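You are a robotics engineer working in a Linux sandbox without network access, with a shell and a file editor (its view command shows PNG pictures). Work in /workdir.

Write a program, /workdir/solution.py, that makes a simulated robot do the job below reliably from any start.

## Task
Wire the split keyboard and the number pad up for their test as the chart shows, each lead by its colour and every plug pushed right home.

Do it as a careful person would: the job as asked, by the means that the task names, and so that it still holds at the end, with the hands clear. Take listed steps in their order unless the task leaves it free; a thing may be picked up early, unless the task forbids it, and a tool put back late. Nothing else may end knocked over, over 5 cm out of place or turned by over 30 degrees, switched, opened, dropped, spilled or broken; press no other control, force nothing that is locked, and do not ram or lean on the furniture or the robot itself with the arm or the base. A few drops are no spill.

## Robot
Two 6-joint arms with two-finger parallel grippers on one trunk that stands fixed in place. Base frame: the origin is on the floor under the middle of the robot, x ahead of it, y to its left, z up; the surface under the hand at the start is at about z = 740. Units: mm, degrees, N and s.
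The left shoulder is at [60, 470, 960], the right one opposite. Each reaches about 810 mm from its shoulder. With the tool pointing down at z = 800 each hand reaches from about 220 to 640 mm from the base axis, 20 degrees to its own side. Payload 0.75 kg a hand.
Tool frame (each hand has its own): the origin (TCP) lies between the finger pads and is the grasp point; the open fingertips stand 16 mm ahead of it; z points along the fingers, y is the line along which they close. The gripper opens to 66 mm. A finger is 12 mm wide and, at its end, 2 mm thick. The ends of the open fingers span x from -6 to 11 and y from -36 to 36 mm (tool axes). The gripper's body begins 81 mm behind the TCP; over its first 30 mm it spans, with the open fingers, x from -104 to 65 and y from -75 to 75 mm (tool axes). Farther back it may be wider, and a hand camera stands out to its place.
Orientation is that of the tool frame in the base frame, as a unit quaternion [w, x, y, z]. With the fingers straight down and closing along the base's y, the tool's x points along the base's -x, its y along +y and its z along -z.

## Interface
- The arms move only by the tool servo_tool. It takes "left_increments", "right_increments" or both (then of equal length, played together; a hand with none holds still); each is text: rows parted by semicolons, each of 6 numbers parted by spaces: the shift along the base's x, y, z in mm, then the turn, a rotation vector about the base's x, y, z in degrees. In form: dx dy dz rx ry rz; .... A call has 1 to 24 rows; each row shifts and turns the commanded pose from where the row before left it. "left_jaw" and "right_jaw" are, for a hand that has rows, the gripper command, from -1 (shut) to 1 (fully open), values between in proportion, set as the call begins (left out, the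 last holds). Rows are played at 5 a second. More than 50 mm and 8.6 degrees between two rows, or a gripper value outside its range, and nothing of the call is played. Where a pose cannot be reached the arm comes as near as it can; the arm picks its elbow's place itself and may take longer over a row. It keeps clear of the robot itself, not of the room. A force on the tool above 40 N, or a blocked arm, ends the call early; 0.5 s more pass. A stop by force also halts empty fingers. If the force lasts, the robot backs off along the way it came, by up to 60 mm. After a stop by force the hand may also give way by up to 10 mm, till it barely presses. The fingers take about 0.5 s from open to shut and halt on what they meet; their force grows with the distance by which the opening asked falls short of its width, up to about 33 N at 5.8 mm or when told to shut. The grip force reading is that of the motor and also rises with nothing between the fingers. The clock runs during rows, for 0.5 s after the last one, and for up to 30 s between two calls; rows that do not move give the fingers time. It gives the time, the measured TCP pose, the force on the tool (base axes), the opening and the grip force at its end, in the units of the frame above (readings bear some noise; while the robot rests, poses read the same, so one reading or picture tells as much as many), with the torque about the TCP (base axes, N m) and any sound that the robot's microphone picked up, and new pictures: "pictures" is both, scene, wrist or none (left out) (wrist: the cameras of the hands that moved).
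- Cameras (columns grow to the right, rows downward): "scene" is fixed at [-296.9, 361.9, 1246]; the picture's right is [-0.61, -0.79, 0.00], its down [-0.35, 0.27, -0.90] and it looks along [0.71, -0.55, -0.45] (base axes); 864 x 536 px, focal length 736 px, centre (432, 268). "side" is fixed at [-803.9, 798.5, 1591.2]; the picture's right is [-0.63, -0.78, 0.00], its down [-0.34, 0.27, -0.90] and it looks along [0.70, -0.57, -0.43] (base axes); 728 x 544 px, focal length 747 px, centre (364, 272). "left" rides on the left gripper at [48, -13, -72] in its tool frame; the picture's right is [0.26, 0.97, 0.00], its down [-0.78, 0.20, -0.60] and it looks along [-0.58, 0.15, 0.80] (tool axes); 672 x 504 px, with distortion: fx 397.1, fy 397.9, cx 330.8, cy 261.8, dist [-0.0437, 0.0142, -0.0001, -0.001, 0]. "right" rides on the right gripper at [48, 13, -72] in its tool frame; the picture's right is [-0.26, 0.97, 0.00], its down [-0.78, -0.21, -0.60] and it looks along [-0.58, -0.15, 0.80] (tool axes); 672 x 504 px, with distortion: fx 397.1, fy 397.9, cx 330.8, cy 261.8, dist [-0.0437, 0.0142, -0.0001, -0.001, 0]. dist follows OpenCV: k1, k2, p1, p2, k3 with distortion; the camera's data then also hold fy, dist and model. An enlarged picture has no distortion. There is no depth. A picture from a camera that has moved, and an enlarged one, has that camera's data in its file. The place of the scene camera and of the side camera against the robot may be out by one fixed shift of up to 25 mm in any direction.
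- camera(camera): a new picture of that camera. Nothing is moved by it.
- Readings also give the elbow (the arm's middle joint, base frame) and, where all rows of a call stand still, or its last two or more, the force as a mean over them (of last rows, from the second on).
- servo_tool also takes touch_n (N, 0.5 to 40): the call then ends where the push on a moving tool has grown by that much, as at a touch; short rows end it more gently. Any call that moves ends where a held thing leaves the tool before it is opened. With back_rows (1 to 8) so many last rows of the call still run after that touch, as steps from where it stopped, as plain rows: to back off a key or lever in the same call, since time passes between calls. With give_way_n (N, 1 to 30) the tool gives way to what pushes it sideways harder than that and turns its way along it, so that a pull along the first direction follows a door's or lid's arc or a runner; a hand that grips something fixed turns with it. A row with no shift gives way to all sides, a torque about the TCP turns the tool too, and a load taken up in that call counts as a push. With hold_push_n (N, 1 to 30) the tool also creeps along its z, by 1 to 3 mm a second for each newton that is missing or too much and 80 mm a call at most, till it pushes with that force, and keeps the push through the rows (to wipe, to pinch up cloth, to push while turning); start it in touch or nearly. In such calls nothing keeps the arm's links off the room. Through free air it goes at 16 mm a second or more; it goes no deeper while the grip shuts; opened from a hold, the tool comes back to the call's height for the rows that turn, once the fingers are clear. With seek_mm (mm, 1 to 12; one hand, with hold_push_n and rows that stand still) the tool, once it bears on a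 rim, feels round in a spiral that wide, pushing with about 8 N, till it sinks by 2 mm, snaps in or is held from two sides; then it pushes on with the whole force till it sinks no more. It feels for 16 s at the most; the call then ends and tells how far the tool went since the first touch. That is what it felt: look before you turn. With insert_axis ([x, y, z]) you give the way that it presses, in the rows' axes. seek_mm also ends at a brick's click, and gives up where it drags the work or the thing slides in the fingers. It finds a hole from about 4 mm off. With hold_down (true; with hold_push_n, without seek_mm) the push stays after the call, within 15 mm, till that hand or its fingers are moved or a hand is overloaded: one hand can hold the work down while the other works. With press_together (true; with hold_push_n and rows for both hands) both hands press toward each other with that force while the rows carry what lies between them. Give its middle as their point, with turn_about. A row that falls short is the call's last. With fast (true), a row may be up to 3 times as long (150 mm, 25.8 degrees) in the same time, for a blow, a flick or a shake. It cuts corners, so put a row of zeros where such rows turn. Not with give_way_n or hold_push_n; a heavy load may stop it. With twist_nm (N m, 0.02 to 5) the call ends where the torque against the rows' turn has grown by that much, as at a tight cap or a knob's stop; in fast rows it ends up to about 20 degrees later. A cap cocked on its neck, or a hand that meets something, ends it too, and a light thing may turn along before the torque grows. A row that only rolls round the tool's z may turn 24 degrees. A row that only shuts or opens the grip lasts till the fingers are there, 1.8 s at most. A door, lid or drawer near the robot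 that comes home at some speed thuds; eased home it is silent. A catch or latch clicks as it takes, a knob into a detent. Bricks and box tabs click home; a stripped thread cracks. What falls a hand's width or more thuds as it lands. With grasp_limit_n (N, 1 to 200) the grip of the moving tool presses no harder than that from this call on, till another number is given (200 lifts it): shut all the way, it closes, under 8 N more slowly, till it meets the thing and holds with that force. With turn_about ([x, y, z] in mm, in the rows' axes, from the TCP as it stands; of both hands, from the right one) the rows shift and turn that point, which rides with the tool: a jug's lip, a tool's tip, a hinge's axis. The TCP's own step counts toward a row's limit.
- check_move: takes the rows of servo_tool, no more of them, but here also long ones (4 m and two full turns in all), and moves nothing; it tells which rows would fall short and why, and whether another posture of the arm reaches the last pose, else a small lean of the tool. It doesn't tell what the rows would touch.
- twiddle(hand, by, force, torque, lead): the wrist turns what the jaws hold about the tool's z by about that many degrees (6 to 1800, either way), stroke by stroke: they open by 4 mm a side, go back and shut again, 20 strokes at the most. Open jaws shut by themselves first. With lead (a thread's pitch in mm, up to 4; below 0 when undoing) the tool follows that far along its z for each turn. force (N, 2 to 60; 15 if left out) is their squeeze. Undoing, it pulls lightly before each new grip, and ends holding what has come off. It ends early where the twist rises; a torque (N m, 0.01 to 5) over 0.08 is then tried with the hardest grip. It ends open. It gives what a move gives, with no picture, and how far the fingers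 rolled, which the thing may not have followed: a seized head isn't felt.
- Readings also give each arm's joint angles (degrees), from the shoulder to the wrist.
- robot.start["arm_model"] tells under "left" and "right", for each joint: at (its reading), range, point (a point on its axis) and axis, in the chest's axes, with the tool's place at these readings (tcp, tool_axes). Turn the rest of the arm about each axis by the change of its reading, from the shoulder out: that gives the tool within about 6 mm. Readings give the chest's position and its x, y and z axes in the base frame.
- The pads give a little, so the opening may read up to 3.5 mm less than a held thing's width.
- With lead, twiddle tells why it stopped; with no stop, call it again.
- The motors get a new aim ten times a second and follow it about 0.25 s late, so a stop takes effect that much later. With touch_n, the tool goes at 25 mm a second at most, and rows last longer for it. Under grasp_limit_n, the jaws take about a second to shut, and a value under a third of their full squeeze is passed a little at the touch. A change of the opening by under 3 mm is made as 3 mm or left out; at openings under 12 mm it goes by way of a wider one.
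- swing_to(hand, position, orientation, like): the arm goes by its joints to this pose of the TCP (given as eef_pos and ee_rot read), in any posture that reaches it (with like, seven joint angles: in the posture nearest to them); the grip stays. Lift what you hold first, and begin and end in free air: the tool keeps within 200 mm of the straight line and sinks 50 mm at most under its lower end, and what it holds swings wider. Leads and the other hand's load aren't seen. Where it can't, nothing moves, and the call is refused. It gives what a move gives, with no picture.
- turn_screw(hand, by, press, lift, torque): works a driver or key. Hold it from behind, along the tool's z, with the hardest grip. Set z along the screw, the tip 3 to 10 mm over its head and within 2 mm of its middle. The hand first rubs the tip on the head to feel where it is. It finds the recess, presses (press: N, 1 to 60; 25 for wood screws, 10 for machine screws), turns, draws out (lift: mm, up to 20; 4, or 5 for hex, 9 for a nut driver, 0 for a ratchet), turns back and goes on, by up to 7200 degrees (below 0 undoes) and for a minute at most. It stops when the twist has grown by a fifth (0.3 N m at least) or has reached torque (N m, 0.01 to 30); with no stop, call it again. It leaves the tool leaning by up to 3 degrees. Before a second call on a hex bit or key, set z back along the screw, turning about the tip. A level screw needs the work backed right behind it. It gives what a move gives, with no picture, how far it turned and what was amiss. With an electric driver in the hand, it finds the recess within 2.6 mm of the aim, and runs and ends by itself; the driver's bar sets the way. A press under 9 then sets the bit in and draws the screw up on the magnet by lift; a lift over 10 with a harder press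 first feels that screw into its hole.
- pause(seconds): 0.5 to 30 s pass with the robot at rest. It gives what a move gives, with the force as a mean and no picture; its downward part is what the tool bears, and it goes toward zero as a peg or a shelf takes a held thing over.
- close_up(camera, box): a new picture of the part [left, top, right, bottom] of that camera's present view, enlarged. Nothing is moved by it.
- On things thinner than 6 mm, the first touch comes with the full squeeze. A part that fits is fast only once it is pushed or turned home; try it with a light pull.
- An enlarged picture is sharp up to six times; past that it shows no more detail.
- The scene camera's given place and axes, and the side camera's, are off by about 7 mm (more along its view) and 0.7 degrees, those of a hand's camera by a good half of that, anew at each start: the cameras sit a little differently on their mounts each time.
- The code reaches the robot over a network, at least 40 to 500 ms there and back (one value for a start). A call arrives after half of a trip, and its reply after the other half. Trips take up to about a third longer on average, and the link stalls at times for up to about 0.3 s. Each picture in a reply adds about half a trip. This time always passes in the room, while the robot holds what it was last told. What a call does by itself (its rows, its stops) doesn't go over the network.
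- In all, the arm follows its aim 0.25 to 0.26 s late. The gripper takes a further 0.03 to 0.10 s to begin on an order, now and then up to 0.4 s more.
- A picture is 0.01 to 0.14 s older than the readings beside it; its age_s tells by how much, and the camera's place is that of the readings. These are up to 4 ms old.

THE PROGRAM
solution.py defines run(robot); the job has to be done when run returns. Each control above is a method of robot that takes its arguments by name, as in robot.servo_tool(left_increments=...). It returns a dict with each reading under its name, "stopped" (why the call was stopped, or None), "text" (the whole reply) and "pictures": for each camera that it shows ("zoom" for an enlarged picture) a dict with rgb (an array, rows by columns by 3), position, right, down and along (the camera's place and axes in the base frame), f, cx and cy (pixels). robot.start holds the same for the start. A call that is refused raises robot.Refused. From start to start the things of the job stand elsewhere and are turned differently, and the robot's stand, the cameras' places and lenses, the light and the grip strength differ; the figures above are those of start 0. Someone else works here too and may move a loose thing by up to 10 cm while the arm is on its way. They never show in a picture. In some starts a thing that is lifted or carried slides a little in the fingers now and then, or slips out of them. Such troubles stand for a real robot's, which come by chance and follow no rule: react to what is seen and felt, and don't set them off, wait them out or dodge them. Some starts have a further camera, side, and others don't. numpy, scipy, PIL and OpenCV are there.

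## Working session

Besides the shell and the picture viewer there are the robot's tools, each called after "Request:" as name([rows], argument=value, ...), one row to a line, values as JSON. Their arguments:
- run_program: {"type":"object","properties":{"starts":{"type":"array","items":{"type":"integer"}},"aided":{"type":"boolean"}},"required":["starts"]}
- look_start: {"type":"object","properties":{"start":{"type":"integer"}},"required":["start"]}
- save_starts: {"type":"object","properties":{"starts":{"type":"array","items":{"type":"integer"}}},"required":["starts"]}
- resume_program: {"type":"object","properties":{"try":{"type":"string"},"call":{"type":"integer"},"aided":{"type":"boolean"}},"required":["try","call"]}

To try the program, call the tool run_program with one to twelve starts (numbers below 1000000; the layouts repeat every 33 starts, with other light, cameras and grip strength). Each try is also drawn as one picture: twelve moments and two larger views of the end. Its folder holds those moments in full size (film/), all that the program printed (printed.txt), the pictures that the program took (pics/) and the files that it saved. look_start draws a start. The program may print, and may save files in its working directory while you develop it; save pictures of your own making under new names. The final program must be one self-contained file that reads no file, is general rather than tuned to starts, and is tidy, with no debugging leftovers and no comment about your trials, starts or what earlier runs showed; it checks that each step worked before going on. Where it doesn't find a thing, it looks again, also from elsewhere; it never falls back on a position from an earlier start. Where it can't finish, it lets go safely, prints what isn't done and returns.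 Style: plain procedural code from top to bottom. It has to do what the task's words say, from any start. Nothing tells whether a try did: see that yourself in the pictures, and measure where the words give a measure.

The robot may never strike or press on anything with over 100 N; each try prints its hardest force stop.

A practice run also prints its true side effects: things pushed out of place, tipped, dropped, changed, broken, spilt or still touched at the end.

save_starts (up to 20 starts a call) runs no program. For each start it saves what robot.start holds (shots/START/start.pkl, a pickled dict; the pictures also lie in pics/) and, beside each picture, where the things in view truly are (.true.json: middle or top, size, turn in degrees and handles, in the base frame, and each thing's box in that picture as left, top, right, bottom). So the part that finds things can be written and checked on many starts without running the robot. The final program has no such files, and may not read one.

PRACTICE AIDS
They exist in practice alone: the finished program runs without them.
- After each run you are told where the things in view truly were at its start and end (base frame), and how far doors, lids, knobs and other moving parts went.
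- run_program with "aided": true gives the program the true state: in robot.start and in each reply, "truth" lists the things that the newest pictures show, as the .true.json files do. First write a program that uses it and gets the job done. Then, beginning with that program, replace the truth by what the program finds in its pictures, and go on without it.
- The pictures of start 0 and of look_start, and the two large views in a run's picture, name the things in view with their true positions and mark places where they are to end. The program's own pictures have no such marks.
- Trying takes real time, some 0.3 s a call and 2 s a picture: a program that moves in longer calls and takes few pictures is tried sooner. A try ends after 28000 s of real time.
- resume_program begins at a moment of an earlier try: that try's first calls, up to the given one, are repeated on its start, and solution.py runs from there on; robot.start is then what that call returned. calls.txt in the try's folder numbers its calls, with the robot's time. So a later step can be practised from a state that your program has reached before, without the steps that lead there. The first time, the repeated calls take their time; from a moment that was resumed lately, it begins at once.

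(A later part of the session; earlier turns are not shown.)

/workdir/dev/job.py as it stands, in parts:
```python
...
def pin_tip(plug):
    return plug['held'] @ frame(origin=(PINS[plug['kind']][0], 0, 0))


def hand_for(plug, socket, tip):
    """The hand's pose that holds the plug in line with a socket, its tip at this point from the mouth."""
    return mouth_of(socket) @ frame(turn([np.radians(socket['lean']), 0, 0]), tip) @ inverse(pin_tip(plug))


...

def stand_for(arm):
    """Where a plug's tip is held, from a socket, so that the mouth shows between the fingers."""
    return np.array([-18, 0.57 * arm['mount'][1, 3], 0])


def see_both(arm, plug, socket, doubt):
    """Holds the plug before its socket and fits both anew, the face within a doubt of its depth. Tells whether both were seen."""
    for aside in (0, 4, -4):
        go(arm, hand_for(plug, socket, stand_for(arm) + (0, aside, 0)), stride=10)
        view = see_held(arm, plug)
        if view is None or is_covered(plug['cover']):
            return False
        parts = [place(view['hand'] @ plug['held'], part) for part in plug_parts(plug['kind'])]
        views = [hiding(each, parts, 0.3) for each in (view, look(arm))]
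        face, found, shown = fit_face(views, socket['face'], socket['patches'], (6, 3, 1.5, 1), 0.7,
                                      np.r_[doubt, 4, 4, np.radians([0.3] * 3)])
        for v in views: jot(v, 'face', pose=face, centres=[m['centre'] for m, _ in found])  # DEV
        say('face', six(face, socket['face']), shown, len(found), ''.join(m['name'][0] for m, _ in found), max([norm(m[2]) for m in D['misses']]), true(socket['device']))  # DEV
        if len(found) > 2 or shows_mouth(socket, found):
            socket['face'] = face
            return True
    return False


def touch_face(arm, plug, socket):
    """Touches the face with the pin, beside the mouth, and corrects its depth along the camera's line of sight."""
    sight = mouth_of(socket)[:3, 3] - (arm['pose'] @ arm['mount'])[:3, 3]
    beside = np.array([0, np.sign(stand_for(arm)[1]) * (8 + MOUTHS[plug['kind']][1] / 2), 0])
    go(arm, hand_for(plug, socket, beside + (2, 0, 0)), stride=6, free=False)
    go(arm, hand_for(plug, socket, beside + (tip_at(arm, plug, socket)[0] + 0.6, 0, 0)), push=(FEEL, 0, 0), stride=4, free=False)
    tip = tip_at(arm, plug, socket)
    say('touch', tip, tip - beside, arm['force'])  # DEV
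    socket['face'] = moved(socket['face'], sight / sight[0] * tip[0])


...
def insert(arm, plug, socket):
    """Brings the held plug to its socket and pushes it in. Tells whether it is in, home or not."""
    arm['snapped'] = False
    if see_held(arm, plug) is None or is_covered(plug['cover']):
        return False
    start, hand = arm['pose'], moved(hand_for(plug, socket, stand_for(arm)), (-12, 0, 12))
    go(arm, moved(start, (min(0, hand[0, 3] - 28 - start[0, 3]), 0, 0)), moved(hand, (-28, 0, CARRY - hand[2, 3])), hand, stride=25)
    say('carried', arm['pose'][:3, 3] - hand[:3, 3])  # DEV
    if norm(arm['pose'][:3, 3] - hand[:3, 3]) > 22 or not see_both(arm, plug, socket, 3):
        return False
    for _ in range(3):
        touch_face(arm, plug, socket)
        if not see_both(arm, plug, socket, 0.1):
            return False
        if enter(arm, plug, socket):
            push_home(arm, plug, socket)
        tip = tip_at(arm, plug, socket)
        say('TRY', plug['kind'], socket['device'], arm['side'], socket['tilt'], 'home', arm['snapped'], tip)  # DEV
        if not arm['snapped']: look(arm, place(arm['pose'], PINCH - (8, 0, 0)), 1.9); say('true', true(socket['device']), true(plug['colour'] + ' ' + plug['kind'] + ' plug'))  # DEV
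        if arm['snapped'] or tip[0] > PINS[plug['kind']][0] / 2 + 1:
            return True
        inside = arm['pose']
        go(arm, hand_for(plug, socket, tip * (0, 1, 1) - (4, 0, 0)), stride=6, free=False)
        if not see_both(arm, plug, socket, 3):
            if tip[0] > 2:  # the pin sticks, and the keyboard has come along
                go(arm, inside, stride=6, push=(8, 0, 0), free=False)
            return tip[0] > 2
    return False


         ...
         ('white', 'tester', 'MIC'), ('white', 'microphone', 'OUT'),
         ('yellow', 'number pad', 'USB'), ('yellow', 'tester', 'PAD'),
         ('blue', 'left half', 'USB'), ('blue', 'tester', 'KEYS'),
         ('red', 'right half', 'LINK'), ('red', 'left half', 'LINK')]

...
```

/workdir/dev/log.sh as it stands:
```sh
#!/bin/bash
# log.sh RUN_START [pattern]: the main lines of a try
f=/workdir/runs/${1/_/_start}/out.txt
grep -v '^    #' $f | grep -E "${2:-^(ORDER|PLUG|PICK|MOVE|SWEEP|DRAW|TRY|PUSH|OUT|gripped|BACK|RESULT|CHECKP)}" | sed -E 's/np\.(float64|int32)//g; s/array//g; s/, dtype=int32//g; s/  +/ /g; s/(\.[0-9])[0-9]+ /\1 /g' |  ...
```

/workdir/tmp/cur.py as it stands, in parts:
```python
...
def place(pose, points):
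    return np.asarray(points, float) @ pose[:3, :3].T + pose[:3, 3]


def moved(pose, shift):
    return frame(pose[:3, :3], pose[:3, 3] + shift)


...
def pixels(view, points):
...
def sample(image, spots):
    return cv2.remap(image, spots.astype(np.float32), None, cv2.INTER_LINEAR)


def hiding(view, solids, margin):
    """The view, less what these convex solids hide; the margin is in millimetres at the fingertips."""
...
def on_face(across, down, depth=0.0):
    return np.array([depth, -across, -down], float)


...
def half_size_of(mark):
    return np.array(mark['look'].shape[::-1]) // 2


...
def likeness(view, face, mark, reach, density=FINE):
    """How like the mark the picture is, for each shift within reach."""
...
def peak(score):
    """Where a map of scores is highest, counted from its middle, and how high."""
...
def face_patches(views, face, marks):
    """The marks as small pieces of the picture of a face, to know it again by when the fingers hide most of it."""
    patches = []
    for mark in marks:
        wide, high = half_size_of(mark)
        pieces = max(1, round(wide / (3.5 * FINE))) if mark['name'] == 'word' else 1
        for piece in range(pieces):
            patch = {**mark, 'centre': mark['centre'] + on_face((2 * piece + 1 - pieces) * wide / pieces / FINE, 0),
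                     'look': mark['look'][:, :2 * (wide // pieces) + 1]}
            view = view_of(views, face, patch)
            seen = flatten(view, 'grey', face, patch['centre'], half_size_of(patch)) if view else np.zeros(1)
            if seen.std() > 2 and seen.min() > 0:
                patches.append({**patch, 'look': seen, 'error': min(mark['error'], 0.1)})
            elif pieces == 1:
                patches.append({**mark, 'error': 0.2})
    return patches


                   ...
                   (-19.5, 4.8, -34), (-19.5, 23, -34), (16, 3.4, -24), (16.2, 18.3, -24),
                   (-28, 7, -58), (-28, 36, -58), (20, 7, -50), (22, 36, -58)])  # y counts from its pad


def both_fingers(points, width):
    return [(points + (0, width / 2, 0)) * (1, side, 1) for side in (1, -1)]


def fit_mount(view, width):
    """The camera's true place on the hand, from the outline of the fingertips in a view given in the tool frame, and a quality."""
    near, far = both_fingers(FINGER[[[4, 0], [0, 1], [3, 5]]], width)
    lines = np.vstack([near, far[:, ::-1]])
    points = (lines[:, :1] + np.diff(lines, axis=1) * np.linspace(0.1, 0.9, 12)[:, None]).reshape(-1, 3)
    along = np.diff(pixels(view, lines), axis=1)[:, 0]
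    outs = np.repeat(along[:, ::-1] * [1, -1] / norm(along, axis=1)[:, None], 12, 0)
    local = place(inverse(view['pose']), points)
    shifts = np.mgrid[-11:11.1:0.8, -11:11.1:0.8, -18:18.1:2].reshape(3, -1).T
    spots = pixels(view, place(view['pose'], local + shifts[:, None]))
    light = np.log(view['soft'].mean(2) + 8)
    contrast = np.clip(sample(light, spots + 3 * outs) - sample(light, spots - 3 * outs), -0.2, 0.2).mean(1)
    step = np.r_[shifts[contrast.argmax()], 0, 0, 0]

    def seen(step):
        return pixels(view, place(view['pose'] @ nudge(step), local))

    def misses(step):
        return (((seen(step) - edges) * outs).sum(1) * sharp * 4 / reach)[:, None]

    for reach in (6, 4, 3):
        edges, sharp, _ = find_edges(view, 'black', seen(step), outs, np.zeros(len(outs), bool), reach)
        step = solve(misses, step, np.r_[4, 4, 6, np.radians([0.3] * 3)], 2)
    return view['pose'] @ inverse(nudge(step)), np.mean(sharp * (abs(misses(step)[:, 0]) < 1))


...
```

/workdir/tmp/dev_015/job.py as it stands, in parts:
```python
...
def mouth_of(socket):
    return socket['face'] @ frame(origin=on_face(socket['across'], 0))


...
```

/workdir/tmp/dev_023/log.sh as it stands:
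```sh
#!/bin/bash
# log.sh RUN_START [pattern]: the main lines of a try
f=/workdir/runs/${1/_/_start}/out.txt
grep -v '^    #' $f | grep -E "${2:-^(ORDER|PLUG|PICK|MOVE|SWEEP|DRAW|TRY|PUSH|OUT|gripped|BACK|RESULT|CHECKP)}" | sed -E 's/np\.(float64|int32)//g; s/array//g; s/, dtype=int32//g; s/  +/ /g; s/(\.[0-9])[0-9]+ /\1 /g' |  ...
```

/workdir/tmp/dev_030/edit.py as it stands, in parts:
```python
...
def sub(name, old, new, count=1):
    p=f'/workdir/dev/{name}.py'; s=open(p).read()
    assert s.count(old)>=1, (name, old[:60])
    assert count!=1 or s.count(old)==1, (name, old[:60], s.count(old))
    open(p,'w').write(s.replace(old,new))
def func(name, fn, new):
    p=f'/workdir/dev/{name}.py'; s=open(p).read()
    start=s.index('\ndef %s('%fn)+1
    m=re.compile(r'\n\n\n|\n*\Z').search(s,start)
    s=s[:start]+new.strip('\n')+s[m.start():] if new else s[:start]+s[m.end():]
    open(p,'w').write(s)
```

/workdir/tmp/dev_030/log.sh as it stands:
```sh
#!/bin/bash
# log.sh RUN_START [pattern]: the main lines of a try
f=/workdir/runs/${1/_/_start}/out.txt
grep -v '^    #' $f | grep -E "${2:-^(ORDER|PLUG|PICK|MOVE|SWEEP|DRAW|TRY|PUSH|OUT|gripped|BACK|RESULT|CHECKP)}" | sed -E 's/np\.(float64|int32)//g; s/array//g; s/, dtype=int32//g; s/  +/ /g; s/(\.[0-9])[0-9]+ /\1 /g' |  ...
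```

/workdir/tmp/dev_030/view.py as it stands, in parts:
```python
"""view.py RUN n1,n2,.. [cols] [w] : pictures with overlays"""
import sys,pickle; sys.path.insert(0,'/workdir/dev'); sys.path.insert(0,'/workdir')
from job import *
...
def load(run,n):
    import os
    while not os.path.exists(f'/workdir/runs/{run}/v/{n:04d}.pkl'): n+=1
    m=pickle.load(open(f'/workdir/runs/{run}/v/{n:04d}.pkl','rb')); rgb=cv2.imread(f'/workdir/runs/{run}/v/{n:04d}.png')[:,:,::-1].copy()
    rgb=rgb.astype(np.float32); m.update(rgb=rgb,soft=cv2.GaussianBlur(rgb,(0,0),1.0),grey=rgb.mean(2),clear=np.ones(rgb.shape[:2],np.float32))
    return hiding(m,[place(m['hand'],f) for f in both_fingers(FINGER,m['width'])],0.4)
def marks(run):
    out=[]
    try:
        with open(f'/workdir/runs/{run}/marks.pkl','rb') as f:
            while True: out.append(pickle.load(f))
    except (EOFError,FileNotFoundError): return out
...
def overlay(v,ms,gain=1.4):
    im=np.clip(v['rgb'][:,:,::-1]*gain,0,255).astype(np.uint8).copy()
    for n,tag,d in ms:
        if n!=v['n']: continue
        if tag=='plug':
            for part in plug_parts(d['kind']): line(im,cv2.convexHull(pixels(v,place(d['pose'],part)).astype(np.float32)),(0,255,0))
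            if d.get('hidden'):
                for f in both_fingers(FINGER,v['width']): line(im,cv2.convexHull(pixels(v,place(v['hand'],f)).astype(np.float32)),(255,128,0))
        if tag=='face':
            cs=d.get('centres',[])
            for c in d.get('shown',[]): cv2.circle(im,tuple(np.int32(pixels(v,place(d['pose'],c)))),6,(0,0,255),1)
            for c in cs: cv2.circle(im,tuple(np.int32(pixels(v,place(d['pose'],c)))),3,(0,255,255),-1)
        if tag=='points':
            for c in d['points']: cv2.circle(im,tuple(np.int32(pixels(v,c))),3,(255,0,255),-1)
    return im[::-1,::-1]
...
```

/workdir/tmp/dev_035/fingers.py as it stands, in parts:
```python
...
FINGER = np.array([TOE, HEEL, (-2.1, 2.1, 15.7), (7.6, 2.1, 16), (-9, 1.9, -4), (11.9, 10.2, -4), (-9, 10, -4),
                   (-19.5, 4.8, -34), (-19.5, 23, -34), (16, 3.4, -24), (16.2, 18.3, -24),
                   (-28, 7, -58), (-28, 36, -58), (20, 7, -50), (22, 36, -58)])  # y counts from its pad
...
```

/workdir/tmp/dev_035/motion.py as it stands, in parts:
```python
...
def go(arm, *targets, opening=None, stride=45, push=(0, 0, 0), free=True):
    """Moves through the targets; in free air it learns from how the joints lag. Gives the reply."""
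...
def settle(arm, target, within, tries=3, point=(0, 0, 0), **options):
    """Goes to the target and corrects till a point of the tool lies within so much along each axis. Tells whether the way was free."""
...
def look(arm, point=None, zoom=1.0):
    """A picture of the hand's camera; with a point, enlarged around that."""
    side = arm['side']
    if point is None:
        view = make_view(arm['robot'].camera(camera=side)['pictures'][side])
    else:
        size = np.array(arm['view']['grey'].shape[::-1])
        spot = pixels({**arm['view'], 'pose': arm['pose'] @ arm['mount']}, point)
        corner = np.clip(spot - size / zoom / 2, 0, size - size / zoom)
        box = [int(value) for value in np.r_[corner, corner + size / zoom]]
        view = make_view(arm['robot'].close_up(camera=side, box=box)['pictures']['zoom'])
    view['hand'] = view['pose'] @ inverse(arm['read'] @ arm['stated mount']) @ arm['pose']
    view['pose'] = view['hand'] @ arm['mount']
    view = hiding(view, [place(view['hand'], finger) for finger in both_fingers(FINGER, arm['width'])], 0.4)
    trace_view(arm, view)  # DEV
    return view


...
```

```bash
cd /workdir/dev; grep -n "stand_for" job.py; sed -n 205,222p motion.py; cat > /tmp/e92.py <<'EOF'
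from edit import *
sub('fingers', """# y counts from its pad
""", """# y counts from its pad
KNUCKLE = np.array([(22.5, 5.8, -43), (12.5, 5.3, -56), (22.5, 30, -43), (12.5, 30, -56)])  # it stands out toward the camera
""")
sub('fingers', """def fit_mount(""", """def past_fingers(view, hand, width):
    \"\"\"The view, less what the fingers of a hand at this pose hide.\"\"\"
    return hiding(view, [place(hand, part) for part in both_fingers(FINGER, width) + both_fingers(KNUCKLE, width)], 0.4)


def fit_mount(""")
sub('motion', "    view = hiding(view, [place(view['hand'], finger) for finger in both_fingers(FINGER, arm['width'])], 0.4)\n",
    "    view = past_fingers(view, view['hand'], arm['width'])\n")
sub('view', "hiding(m,[place(m['hand'],f) for f in both_fingers(FINGER,m['width'])],0.4)", "past_fingers(m,m['hand'],m['width'])")
sub('view', "for f in both_fingers(FINGER,v['width']): line", "for f in both_fingers(FINGER,v['width'])+both_fingers(KNUCKLE,v['width']): line")
func('job', 'stand_for', '''
def stand_for(arm, plug, socket):
    """Where to hold a plug's tip, from its socket, so that the mouth shows in the middle of the slit between the fingers."""
    view = past_fingers({**arm['view'], 'pose': arm['mount']}, np.eye(4), arm['width'])
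    tips = np.array([(-18, 0.6 * arm['mount'][1, 3] + aside, 0) for aside in np.arange(-20, 20.1, 0.5)])
    mouths = [place(inverse(hand_for(plug, socket, tip)), mouth_of(socket)[:3, 3]) for tip in tips]
    return np.average(tips, 0, sample(view['clear'], pixels(view, [mouths]))[0] + 1e-6)
''')
sub('job', """    for aside in (0, 4, -4):
        go(arm, hand_for(plug, socket, stand_for(arm) + (0, aside, 0)), stride=10)
""", """    for aside, up in ((0, 0), (2.5, -2), (-2.5, -2), (-5, -4), (5, -4)):
        hand = hand_for(plug, socket, stand_for(arm, plug, socket) + (0, aside, up))
        settle(arm, hand, (9, 1.5 if up else 3, 9), 3, pin_tip(plug)[:3, 3], stride=10)
""")
sub('job', "np.sign(stand_for(arm)[1])", "np.sign(arm['mount'][1, 3])")
sub('job', "moved(hand_for(plug, socket, stand_for(arm)), (-12, 0, 12))", "moved(hand_for(plug, socket, stand_for(arm, plug, socket)), (-12, 0, 12))")
sub('faces', """        wide, high = half_size_of(mark)
""", """        wide = half_size_of(mark)[0] - int(1.2 * FINE) * (mark['name'] == 'mouth')
""")
EOF
PYTHONPATH=. python /tmp/e92.py; cat > /tmp/s5.py <<'EOF'
import glob,re,pickle,sys,numpy as np,os
sys.path.insert(0,'/workdir/dev')
os.chdir('/tmp')
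from view import *
rows=pickle.load(open('/tmp/rows.pkl','rb')); seen=set(); out=[]
for run,n,side,w,m,kind,pose,face in rows:
    d='/workdir/runs/'+run; cps=sorted(glob.glob(d+'/cp_*'))
    cp=[c for c in cps if int(os.path.basename(c)[3:7])<n][-1]
    if (run,kind) in seen: continue
    seen.add((run,kind))
    job,_=pickle.load(open(cp,'rb')); name=os.path.basename(cp)[8:-4]
    s=[s for s in job['sockets'] if (s['colour']+' '+s['device']).replace(' ','_')==name][0]; s['face']=face
    v=load(run,n); arm=job['arms'][side]; arm['width']=w
    plug={'kind':kind,'held':inverse(v['hand'])@pose}
    new=stand_for(arm,plug,s)[1]; old=0.57*arm['mount'][1,3]
    true=np.nan
    if s['device'] in ('right half','left half','number pad'):
        asides=np.arange(-30,30,.25)
        mouths=[place(v['hand']@inverse(hand_for(plug,s,(-18,a,0))),mouth_of(s)[:3,3]) for a in asides]
        g=sample(v['grey'],pixels(v,[mouths]))[0]; b=asides[g>0.7*np.percentile(g,92)]
        true=(b.min()+b.max())/2; print(run[-3:],kind[:5],side[0],'mount y %.0f  slit %.1f  old %.1f new %.1f'%(m[1],np.ptp(b),old-true,new-true)); out.append((old-true,new-true))
    else: out.append((np.nan,np.nan)); seen.add((kind,round(new-old)))
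print(np.nanstd(out,0),np.nanmean(out,0),np.nanmax(np.abs(out),0)); print(sorted(x for x in seen if not isinstance(x[1],str)))
EOF
python /tmp/s5.py
```

```text
37:def stand_for(arm):
45:        go(arm, hand_for(plug, socket, stand_for(arm) + (0, aside, 0)), stride=10)
64:    beside = np.array([0, np.sign(stand_for(arm)[1]) * (8 + MOUTHS[plug['kind']][1] / 2), 0])
118:    start, hand = arm['pose'], moved(hand_for(plug, socket, stand_for(arm)), (-12, 0, 12))
    """A picture of the hand's camera; with a point, enlarged around that."""
    side = arm['side']
    if point is None:
        view = make_view(arm['robot'].camera(camera=side)['pictures'][side])
    else:
        size = np.array(arm['view']['grey'].shape[::-1])
        spot = pixels({**arm['view'], 'pose': arm['pose'] @ arm['mount']}, point)
        corner = np.clip(spot - size / zoom / 2, 0, size - size / zoom)
        box = [int(value) for value in np.r_[corner, corner + size / zoom]]
        view = make_view(arm['robot'].close_up(camera=side, box=box)['pictures']['zoom'])
    view['hand'] = view['pose'] @ inverse(arm['read'] @ arm['stated mount']) @ arm['pose']
    view['pose'] = view['hand'] @ arm['mount']
    view = hiding(view, [place(view['hand'], finger) for finger in both_fingers(FINGER, arm['width'])], 0.4)
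    trace_view(arm, view)  # DEV
    return view


def fit_offsets(arm):
165 narro r mount y 16  slit 25.5  old 1.2 new 0.8
165 small l mount y -12  slit 23.0  old -0.6 new -0.2
166 narro r mount y 17  slit 14.2  old 8.3 new 5.1
166 small l mount y -14  slit 21.5  old 0.1 new -1.2
167 narro r mount y 15  slit 28.8  old -0.4 new 0.9
167 small l mount y -10  slit 20.2  old -1.1 new -0.5
170 narro r mount y 10  slit 29.2  old 2.7 new 2.0
170 small l mount y -13  slit 21.5  old 0.1 new -0.6
172 narro r mount y 20  slit 37.2  old 9.9 new 8.7
172 small l mount y -13  slit 22.8  old -0.1 new -0.3
175 narro r mount y 13  slit 27.8  old 3.5 new 2.2
175 small l mount y -9  slit 22.2  old -0.4 new -0.3
177 narro r mount y 13  slit 32.2  old 2.8 new 2.2
177 small l mount y -10  slit 22.2  old 0.0 new -0.1
183 narro r mount y 12  slit 27.0  old 3.6 new 2.4
183 small l mount y -12  slit 21.2  old -0.4 new 0.0
185 narro r mount y 10  slit 25.8  old 0.7 new -0.0
185 small l mount y -15  slit 19.2  old -0.2 new -0.6
187 narro r mount y 15  slit 36.0  old 6.1 new 5.4
187 small l mount y -14  slit 21.5  old -0.4 new -0.6
188 narro r mount y 8  slit 23.5  old 0.8 new -0.8
188 small l mount y -15  slit 18.0  old 0.7 new -0.0
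192 narro r mount y 11  slit 24.5  old 0.1 new -0.5
192 small l mount y -12  slit 24.0  old -0.0 new 0.1
201 narro r mount y 14  slit 26.5  old 3.1 new 0.9
201 small l mount y -11  slit 22.2  old -0.0 new -0.1
202 narro r mount y 14  slit 25.2  old 1.5 new 0.2
202 small l mount y -15  slit 20.0  old -0.5 new -1.5
204 narro r mount y 14  slit 32.2  old 5.6 new 4.0
204 small l mount y -17  slit 17.8  old 0.8 new -0.8
206 narro r mount y 11  slit 25.0  old 1.3 new 0.2
206 small l mount y -12  slit 22.8  old -0.5 new -0.3
207 narro r mount y 16  slit 22.8  old 1.8 new -0.0
207 small l mount y -18  slit 6.5  old 7.7 new 3.2
208 narro r mount y 17  slit 26.5  old 5.3 new 2.4
208 small l mount y -11  slit 21.5  old -0.2 new 0.4
210 narro r mount y 12  slit 30.0  old 4.4 new 2.2
210 small l mount y -12  slit 22.8  old -0.7 new -0.4
211 narro r mount y 13  slit 28.5  old 3.9 new 2.2
211 small l mount y -10  slit 22.5  old -0.0 new 0.1
212 narro r mount y 12  slit 25.5  old 1.3 new 0.3
212 small l mount y -19  slit 14.2  old 3.5 new -0.0
213 narro r mount y 13  slit 30.8  old 4.8 new 2.9
213 small l mount y -14  slit 19.5  old 1.6 new 0.2
215 narro r mount y 12  slit 36.8  old 5.9 new 5.3
215 small l mount y -12  slit 23.8  old -0.2 new -0.1
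217 narro r mount y 14  slit 28.5  old 3.3 new 1.6
217 small l mount y -16  slit 19.2  old 1.9 new -0.2
[2.62 2.01] [1.92 0.97] [9.88 8.66]
[('large jack', 2), ('large jack', 3), ('large jack', 4), ('large jack', 6), ('large jack', 7), ('power', -2), ('power', -1), ('power', 0), ('power', 1), ('power', 2), ('power', 3), ('wide usb', -3), ('wide usb', -2), ('wide usb', -1), ('wide usb', 0)]
```

```bash
cd /workdir; cat > /tmp/s6.py <<'EOF'
import glob,re,pickle,sys,numpy as np,os
sys.path.insert(0,'/workdir/dev')
os.chdir('/tmp')
from view import *
res={}
for d in sorted(glob.glob('/workdir/runs/040_*')):
    run=os.path.basename(d); ms=marks(run); cps=sorted(glob.glob(d+'/cp_*'))
    for cp in cps[-10:]+cps[:10]:
        job,n=pickle.load(open(cp,'rb')); name=os.path.basename(cp)[8:-4]
        s=[s for s in job['sockets'] if (s['colour']+' '+s['device']).replace(' ','_')==name][0]
        k,x=[(k,x) for k,t,x in ms if t=='face' and k>n][0]
        v=load(run,k)
        p=[p for p in s['patches'] if norm(p['centre']-on_face(s['across'],0))<1][0]
        sc=[peak(likeness(v,x['pose'],{**p,'look':p['look'][:,c:p['look'].shape[1]-c]},(1,1)))[1] for c in (0,7)]
        res.setdefault((s['colour'],s['kind'],bool(s['filled'])),[]).append(sc)
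for k,v in sorted(res.items()): print(k,len(v),'max' if k[2] else 'min',np.round(np.max(v,0) if k[2] else np.min(v,0),2))
EOF
python /tmp/s6.py
```

```text
('black', 'power', False) 24 min [0.99 0.99]
('black', 'power', True) 26 max [1. 1.]
('blue', 'narrow usb', False) 11 min [1.   0.99]
('blue', 'narrow usb', True) 12 max [0.   0.01]
('blue', 'wide usb', False) 11 min [0.98 0.98]
('blue', 'wide usb', True) 12 max [0.01 0.  ]
('red', 'small jack', False) 22 min [0.99 0.99]
('red', 'small jack', True) 24 max [-0. -0.]
('white', 'large jack', False) 25 min [0.99 0.99]
('white', 'large jack', True) 25 max [-0. -0.]
('yellow', 'narrow usb', False) 12 min [0.97 0.97]
('yellow', 'narrow usb', True) 12 max [-0.  0.]
('yellow', 'wide usb', False) 12 min [0.98 0.98]
('yellow', 'wide usb', True) 12 max [-0. -0.]
```

```bash
cd /workdir; grep -n "passed its" -B4 runs/040_start207/out.txt | sed -E 's/np\.(float64|int32)//g; s/array//g; s/  +/ /g' | cut -c1-170 | head -70; echo; grep -n "passed its" -B6 -A2 runs/040_start211/out.txt | sed -E 's/np\.(float64|int32)//g; s/array//g; s/  +/ /g' | cut -c1-170
```

```text
447- #323 r 2 at [ 543.59 -257.59 791.23] aim [ 34.75 -22.11 23.05] F [-27. -2. 0.] w 13.60 t389/603
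448-push 26 (0, 0, -2) [25.85 -0.2 2.6 ] False [-26.8 -1.6 0.4] 
449- #324 r 3 at [ 549.46 -257.59 791.31] aim [ 34.82 -24.06 23.26] F [-29. -3. 2.] w 13.60 heard: snap t390/610
450-push 26 (0, 0, -2) [31.74 0.02 2.75] True [-29.3 -3.2 1.9] 
451: #325 r 3 at [ 549.58 -257.22 790.93] aim [0.02 1.62 0.07] F [2. 2. 2.] w 13.60 stopped in row 3 (right hand): the force on the tool passed its limit at 40 N (the rea
--
1367- #999 l 7 at [557.37 52.92 790.69] aim [48.69 38.69 12.12] F [-10. -9. 6.] w 14.00 t1240/1769
1368-push 19 (0, 0, 0) [ 6.71 -0.16 1.03] False [-10.3 -9.1 5.8] 
1369- #1000 l 9 at [556.49 52.28 791.23] aim [-7.19 -9.28 -3.93] F [ 1. -2. 1.] w 14.00 stopped in row 9 (left hand): the arm was blocked; the commanded pose is now the m
1370-push 26 (0, 0, 0) [ 5.85 -0.92 1.62] False [ 1.3 -2.1 1.4] STOPPED
1371: #1001 l 20 at [555.02 52.9 793.87] aim [-7.22 -9.4 -3.87] F [ 5. -4. -3.] w 14.00 stopped in row 18 (left hand): the force on the tool passed its limit at 40 N (the
1372-push 22 (0, 0, 2) [ 4.3 -0.03 4. ] False [ 5.4 -4.5 -3.4] STOPPED
1373: #1002 l 17 at [555.24 52.63 795.83] aim [-7.24 -9.43 -3.93] F [ 5. -5. -4.] w 14.00 stopped in row 17 (left hand): the force on the tool passed its limit at 40 N (t
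1374-push 18 (0, 0, -2) [ 4.53 -0.01 6.02] False [ 5.4 -4.9 -3.7] STOPPED
1375- #1003 l 14 at [557.5 52.71 798.35] aim [36.25 25.48 20.75] F [ -5. -11. -6.] w 14.00 t1254/1785
1376-push 14 (0, 2, 0) [ 6.85 -0.14 8.75] False [ -4.9 -11.4 -5.7] 
1377: #1004 l 6 at [555.05 52.6 793.55] aim [-7.25 -9.4 -3.95] F [ 9. -9. -3.] w 14.00 stopped in row 4 (left hand): the force on the tool passed its limit at 40 N (the r
--
1398- #1019 l 7 at [557.27 52.37 792.85] aim [-6.97 -8.97 -3.65] F [ 3. -3. 2.] w 14.00 stopped in row 7 (left hand): the arm was blocked; the commanded pose is now the m
1399-push 26 (0, 0, 0) [ 6.05 -0.85 2.17] False [ 3. -3.2 2.4] STOPPED
1400- #1020 l 19 at [557.75 53.84 792.53] aim [50.27 50.74 18.58] F [ -3. -19. -4.] w 14.00 t1278/1813
1401-push 22 (0, 0, 2) [6.57 0.28 1.94] False [ -2.8 -18.8 -3.5] 
1402: #1021 l 5 at [557.41 52.57 792.7 ] aim [-6.91 -8.87 -3.6 ] F [ 5. -5. 3.] w 14.00 stopped in row 5 (left hand): the force on the tool passed its limit at 40 N (the 
1403-push 22 (0, 0, -2) [ 6.23 -0.71 2.13] False [ 4.7 -4.6 2.7] STOPPED
1404- #1022 l 16 at [557.93 53.48 792.23] aim [38.36 43.05 5.02] F [-15. -4. 0.] w 14.00 t1284/1818
1405-push 18 (0, 2, 0) [ 6.78 -0.11 1.75] False [-15. -4. 0.5] 
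1406: #1023 l 3 at [557.49 52.29 792.89] aim [-6.99 -8.99 -3.69] F [ 3. -4. 2.] w 14.00 stopped in row 3 (left hand): the force on the tool passed its limit at 40 N (the 

525- #376 r 7 at [290.47 13.24 761.33] aim [10.04 -0.51 4.11] F [ 4. 9. -1.] w 2.40 heard: thud, thud t604/841
526- #377 r 3 at [293.58 4.99 787.73] aim [ 5.66 6.52 12.73] F [ 2. 4. -5.] w 2.40 heard: thud t606/844
527- #378 r 7 at [325.94 12.31 771.6 ] aim [3.75 5.98 0.07] F [-5. -6. 4.] w 2.40 t608/849
528- #379 r 5 at [327.76 13.35 767.32] aim [ 5.05 0.8 -3.32] F [-0. 0. 4.] w 2.40 t610/852
529-put 8 [ 2.76 2.88 11.09]
530- #380 r 2 at [329.26 14.94 772.89] aim [ 9.31 8.57 14.76] F [ 1. 2. -5.] w 2.40 t611/855
531: #381 r 2 at [332.48 15.15 775.56] aim [3.02 1.35 0.54] F [ 1. -0. 0.] w 5.60 stopped in row 2 (right hand): the force on the tool passed its limit at 40 N (the readi
532- #382 r 2 at [332.05 15.48 775.77] aim [3.45 1.02 0.33] F [-2. -2. 1.] w 17.60 t614/859
533- #383 r 6 at [333.89 2.28 857.1 ] aim [ 5.07 -2.1 7.53] F [ 6. 8. -5.] w 17.60 t616/860
```

```bash
cd /workdir; dev/log.sh 040_201 '^(OUT|PUSH|TRY|CHECKP|push )' | grep -B14 -A8 "PUSH AGAIN"; grep -n "slid\|slipp\|left the\|dropped" runs/040_start201/out.txt | cut -c1-260; awk '/CHECKPOINT 986/,/CHECKPOINT 1029/' runs/040_start207/out.txt | grep -E "^(again|OUT|PUSH|push|held)" | cut -c1-200; awk '/CHECKPOINT 517/,/CHECKPOINT 575/' runs/040_start207/out.txt | grep -E "^(again|OUT|PUSH|push)" | cut -c1-200; python dev/view.py 040_207:574,988,1008,1027 2 700
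```

```text
CHECKPOINT 643 black tester
OUT -1.3 -1.06
CHECKPOINT 646 white tester
OUT -0.4 -0.16
CHECKPOINT 649 white microphone
OUT -0.0 -0.16
push 5 (0, 0, 0) [30.5 -0.0 -0.46] False [ 0. 2.9 -4.6] 
push 12 (0, 0, 0) [30.6 -0.0 -0.27] False [-9.6 0.6 0.4] 
push 19 (0, 0, 0) [30.8 0.1 -0.26] False [-26.6 -0.2 -0.1] 
push 26 (0, 0, 0) [30.9 0.2 -0.45] False [-32.3 -1.6 0.5] 
push 26 (0, 0, 2) [30.9 0.0 -0.06] False [-21. 0. -8.5] 
push 26 (0, 0, -2) [32. 0.1 0.05] False [-28.8 0.1 8.7] 
push 26 (0, 2, 0) [31.9 0.1 -0.07] False [-36.6 -4. 2.8] 
push 26 (0, -2, 0) [32.0 0.5 -0.44] False [-29.7 0.2 0.7] 
PUSH AGAIN -0.0 True False
OUT -0.3 0.15
CHECKPOINT 671 yellow tester
OUT -0.5 -0.23
CHECKPOINT 674 yellow number pad
OUT -0.4 -0.15
CHECKPOINT 677 blue tester
OUT -0.6 -0.29
CHECKPOINT 680 blue left half
384:    #279 r 5 at [ 385.08 -392.94  798.24] aim [-4.08  0.34 -0.74] F [2. 1. 0.] w 0.00  stopped in row 3 (right hand): the held thing left the tool; the commanded pose is now the measured one t381/548
again left half USB [ 0.99 -0.91  1.37  0.12  0.22 -0.22] 5 7 T[623.0, 75.0, 786.0]/90.0/0
OUT 0.32 -0.21
held [-14.92  -0.46  15.91  -0.42  26.04  -1.16] 0.96
push 5 (0, 0, 0) [ 5.54 -0.2   1.7 ] False [-13.4   9.8   4.3] 
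push 12 (0, 0, 0) [ 6.31 -0.37  1.3 ] False [-13.2  -0.6   5.4] 
push 19 (0, 0, 0) [ 6.71 -0.16  1.03] False [-10.3  -9.1   5.8] 
push 26 (0, 0, 0) [ 5.85 -0.92  1.62] False [ 1.3 -2.1  1.4] STOPPED
push 22 (0, 0, 2) [ 4.3  -0.03  4.  ] False [ 5.4 -4.5 -3.4] STOPPED
push 18 (0, 0, -2) [ 4.53 -0.01  6.02] False [ 5.4 -4.9 -3.7] STOPPED
push 14 (0, 2, 0) [ 6.85 -0.14  8.75] False [ -4.9 -11.4  -5.7] 
push 14 (0, -2, 0) [ 4.34 -0.27  3.73] False [ 9.3 -8.9 -2.6] STOPPED
PUSH AGAIN 0.32 True False
again left half USB [-0.98 -0.05 -0.38 -0.07 -0.27  0.08] 6 8 T[622.0, 75.0, 786.0]/90.0/0
OUT 0.33 0.15
held [-12.73   0.22  16.69   0.4   26.4    1.23] 0.93
push 5 (0, 0, 0) [ 4.76 -0.23  2.19] False [-17.9  13.7   2.1] 
push 12 (0, 0, 0) [ 6.32 -0.28  1.82] False [-7.8 -3.7  2.6] 
push 19 (0, 0, 0) [6.6  0.17 1.67] False [-32.8  14.7   4.2] 
push 26 (0, 0, 0) [ 6.05 -0.85  2.17] False [ 3.  -3.2  2.4] STOPPED
push 22 (0, 0, 2) [6.57 0.28 1.94] False [ -2.8 -18.8  -3.5] 
push 22 (0, 0, -2) [ 6.23 -0.71  2.13] False [ 4.7 -4.6  2.7] STOPPED
push 18 (0, 2, 0) [ 6.78 -0.11  1.75] False [-15.   -4.    0.5] 
push 18 (0, -2, 0) [ 6.27 -0.85  2.21] False [ 2.8 -3.6  2.3] STOPPED
PUSH AGAIN 0.33 True False
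again left half USB [ 0.96 -0.44  0.36  0.04  0.    0.51] 6 8 T[623.0, 75.0, 786.0]/90.0/0
OUT -0.32 0.15
again left half USB [-0.01  0.01 -0.41  0.29 -0.07  0.46] 7 8 T[623.0, 75.0, 786.0]/90.0/0
OUT None 0
push 5 (0, 0, 0) [ 2.08 -0.34  0.63] False [-20.9  15.6   5.8] 
push 12 (0, 0, 0) [3.53 0.02 0.53] False [-10.6  -1.8   2.1] 
push 19 (0, 0, 0) [6.97 0.98 0.38] True [-14.6  -4.6   4.5] 
push 19 (0, 0, 0) [6.88 1.02 0.26] True [-35.5  16.5   5.4] 
again left half USB [ 0.07 -0.29 -0.97 -0.03  0.    0.01] 6 8 T[623.0, 75.0, 786.0]/90.0/0
OUT -0.56 0.15
```

View /workdir/tmp/m.png

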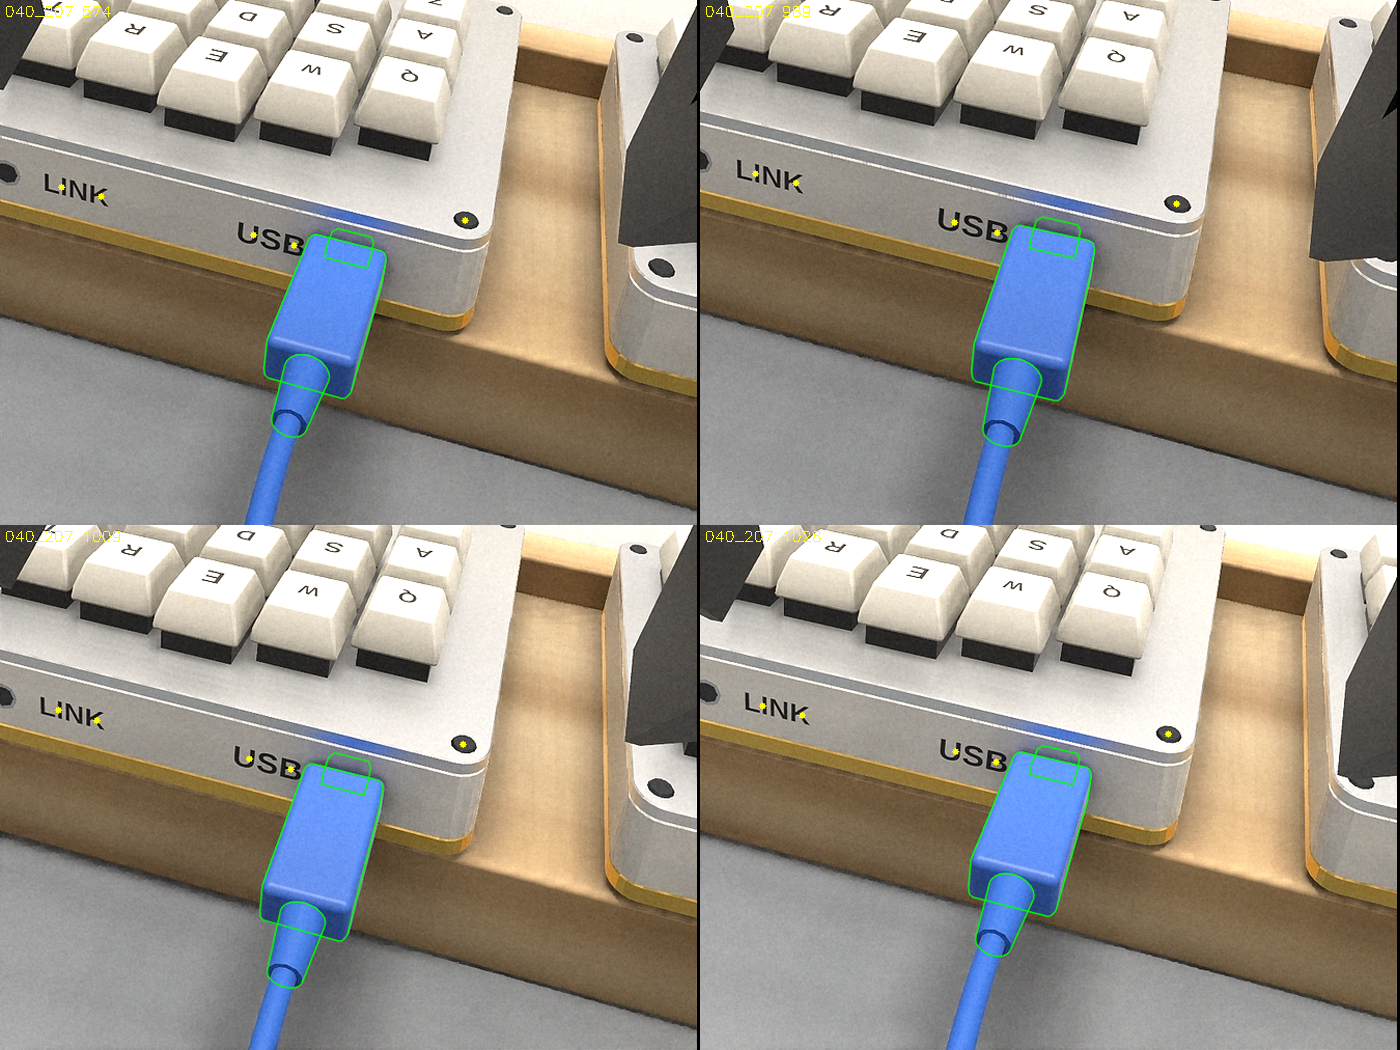

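```bash
cd /workdir; sed -n 505,545p runs/040_start211/out.txt | sed -E 's/np\.(float64|int32)//g; s/array//g; s/  +/ /g' | cut -c1-190; grep -c thud runs/04*/out.txt runs/039*/out.txt | grep -v ":0"; for r in 036 039 040; do for d in runs/${r}_*; do awk '/^CHECKPOINT/{c=$3} /^OUT -?[0-9]/{if(c=="black")printf "%s ",$2}' $d/out.txt; done; echo; done
```

```text
down on yellow [258.7 211.82 743.57] 130 []
 #363 l 5 at [ 267.04 225.28 1002.67] aim [12.14 6.27 0.32] F [-1. 0. -5.] w 66.00 t576/805
overview -10 460 [[(0.77, (252), (83)), (0.34, (260), (67))]]
 #365 l 4 at [ 279.8 329.62 1002.41] aim [ 9.01 10.91 -6.8 ] F [ 5. -4. 2.] w 66.00 t579/807
 #366 r 15 at [246.92 84.61 880.26] aim [-2.3 7.53 0.86] F [-3. -8. 1.] w 65.60 t583/810
down on yellow [252. 83. 744.45] 55 [(0.6, ([ 4, -3], dtype=int32)), (0.31, ([ 12, -19], dtype=int32))]
 fit yellow narrow usb [257.01 80.76 743.02] 115.97 roll -4.37 0.86 [0.86, 0.85, 0.85, 0.78]
PLUG yellow narrow usb [257.01 80.76 743.02] 115.97 roll -4.37 number pad room 205.90 T[258.0, 82.0, 745.0]/26.0/89
MOVE to [325. 60.83 743.02 0. 0. 90. ] 0
PICK right {'behind': 47.0, 'tilt': 30.0, 'lean': 0.0, 'turned': 0.0, 'width': 5.5, 'opening': 15.0, 'aside': -1.8, 'squeeze': 5.8}
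 #369 r 24 at [274.89 63.49 896.01] aim [-0.54 4.47 12.51] F [ 6. 13. -0.] w 44.80 t592/821
 #370 r 8 at [274.92 57.62 794.67] aim [ 1.49 4. -6.16] F [1. 2. 3.] w 44.80 t594/823
 fit yellow narrow usb [257.17 82.19 746.01] 115.46 roll -0.16 0.93 [0.93, 0.85, 0.56, 0.53]
 #372 r 2 at [272.89 50.26 775.17] aim [ 3.24 3.64 -5.63] F [1. 3. 2.] w 14.80 t597/825
 #373 r 6 at [274.91 51.13 760.03] aim [ 5.03 6.79 -6.26] F [ -6. -13. 12.] w 14.00 t599/829
down [-1.02 -0.91 -0.36 -0.36 0.04 -0.12]
 #374 r 2 at [274.56 51.3 760.21] aim [2.79 8.89 5.9 ] F [-3. -5. -1.] w 14.80 t600/831
 #375 r 4 at [274.74 52.22 760.61] aim [2.61 7.97 5.51] F [2. 1. 0.] w 2.40 t602/835
gripped 2.40 True [-34.99 2.81 36.78 -0.35 29.58 -0.07]
BACK OUT
 #376 r 7 at [290.47 13.24 761.33] aim [10.04 -0.51 4.11] F [ 4. 9. -1.] w 2.40 heard: thud, thud t604/841
 #377 r 3 at [293.58 4.99 787.73] aim [ 5.66 6.52 12.73] F [ 2. 4. -5.] w 2.40 heard: thud t606/844
 #378 r 7 at [325.94 12.31 771.6 ] aim [3.75 5.98 0.07] F [-5. -6. 4.] w 2.40 t608/849
 #379 r 5 at [327.76 13.35 767.32] aim [ 5.05 0.8 -3.32] F [-0. 0. 4.] w 2.40 t610/852
put 8 [ 2.76 2.88 11.09]
 #380 r 2 at [329.26 14.94 772.89] aim [ 9.31 8.57 14.76] F [ 1. 2. -5.] w 2.40 t611/855
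 #381 r 2 at [332.48 15.15 775.56] aim [3.02 1.35 0.54] F [ 1. -0. 0.] w 5.60 stopped in row 2 (right hand): the force on the tool passed its limit at 40 N (the readings are from after the s
 #382 r 2 at [332.05 15.48 775.77] aim [3.45 1.02 0.33] F [-2. -2. 1.] w 17.60 t614/859
 #383 r 6 at [333.89 2.28 857.1 ] aim [ 5.07 -2.1 7.53] F [ 6. 8. -5.] w 17.60 t616/860
 #384 r 24 at [324.27 49.54 899.42] aim [ 0.72 -1.41 11.68] F [11. 20. 1.] w 66.00 t622/863
 #385 r 4 at [322.1 52.24 877.13] aim [-2.59 0.39 1.68] F [6. 8. 2.] w 66.00 t623/864
down on yellow [325. 46.83 743.02] 130 [(0.87, ([13, -3], dtype=int32))]
 fit yellow narrow usb [338.2 43.78 745.02] 73.36 roll -1.13 0.70 [0.67, 0.66, 0.63, 0.6]
PLUG yellow narrow usb [338.2 43.78 745.02] 73.36 roll -1.13 number pad room 124.70 T[338.0, 44.0, 745.0]/-17.0/88
PICK right {'behind': 17.0, 'tilt': 20.0, 'lean': 0.0, 'turned': 0.0, 'width': 15.0, 'opening': 28.0, 'aside': 0.0, 'squeeze': 0.0}
 #388 r 24 at [329.99 46.51 923.14] aim [-0.09 4.09 -0.34] F [-4. -8. 1.] w 44.80 right hand out of reach, approached as far as the arm can: row 9 (row 9: the arm is stretched; short by 1.0 
 fit yellow narrow usb [338.81 44.6 744.65] 73.72 roll -4.75 0.93 [0.93, 0.76, 0.76, 0.76]
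 #390 r 18 at [336.87 32.95 771.69] aim [7.61 4.52 5.61] F [ 4. 9. -2.] w 28.00 t633/872
 #391 r 2 at [335.74 45.94 785.22] aim [ 5.54 6.98 11.3 ] F [ 8. 11. -4.] w 28.00 t634/873
 #392 r 24 at [336.11 49.2 902.09] aim [ 4.82 2.88 11.91] F [12. 18. 0.] w 66.00 t640/876
 #393 r 2 at [335.36 47.82 885.42] aim [2.55 4.9 1.2 ] F [ -8. -13. -0.] w 66.00 t641/877
runs/040_start211/out.txt:2
runs/040_start212/out.txt:1
runs/040_start215/out.txt:1
-1.26 -1.27 -1.27 -1.18 -1.30 -1.27 -1.30 -1.34 -1.12 -1.15 -1.48 -1.32 -1.37 -1.41 -1.39 -1.50 -1.19 -1.41 -1.17 -1.31 -1.40 -1.36 -1.32 -1.31 -1.36 -1.40 -1.40 -1.38 -1.47 -1.42 -1.48 -1.05 -1.35 -1.45 -1.46 -1.54 -1.27 -1.47 -1.26 -1.32 -1.19 -1.23 -1.27 -1.36 -1.32 -1.37 -1.21 -1.27 -1.33 
-0.79 -0.82 -0.78 -0.81 -1.11 -1.28 -1.18 -1.33 -1.36 -1.45 -0.83 -1.42 -1.39 -1.42 -1.32 -1.46 -1.26 -1.46 -1.28 -1.37 -1.49 -1.07 -1.26 -1.12 -1.35 -1.19 -1.20 -1.26 -1.35 -1.30 -1.29 -1.59 -1.30 -1.28 0.80 -1.35 -1.00 -1.40 0.53 -1.21 -1.22 -1.09 -1.17 -1.17 -1.30 -1.33 -1.33 -1.27 -1.35 -1.30 -1.20 -1.47 -1.27 -1.37 -1.29 -1.39 
-1.31 -1.41 -1.37 -1.33 -1.22 -1.26 -1.34 -1.28 -1.23 -1.15 -1.29 -1.28 -1.27 -1.16 -1.35 -1.45 -1.26 -1.41 -1.31 -1.41 -1.37 -1.56 -1.51 -1.35 -1.76 -1.66 -1.31 -1.50 -1.48 -1.61 -1.45 -1.36 -1.38 -1.36 -1.48 -1.47 -1.56 -1.52 -1.37 -1.41 -1.39 -1.24 -1.26 -1.36 -1.45 -1.37 -1.47 -1.26 -1.32 -1.44 -1.47 -1.28 -1.23 -1.29 -1.20 -1.34 
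```

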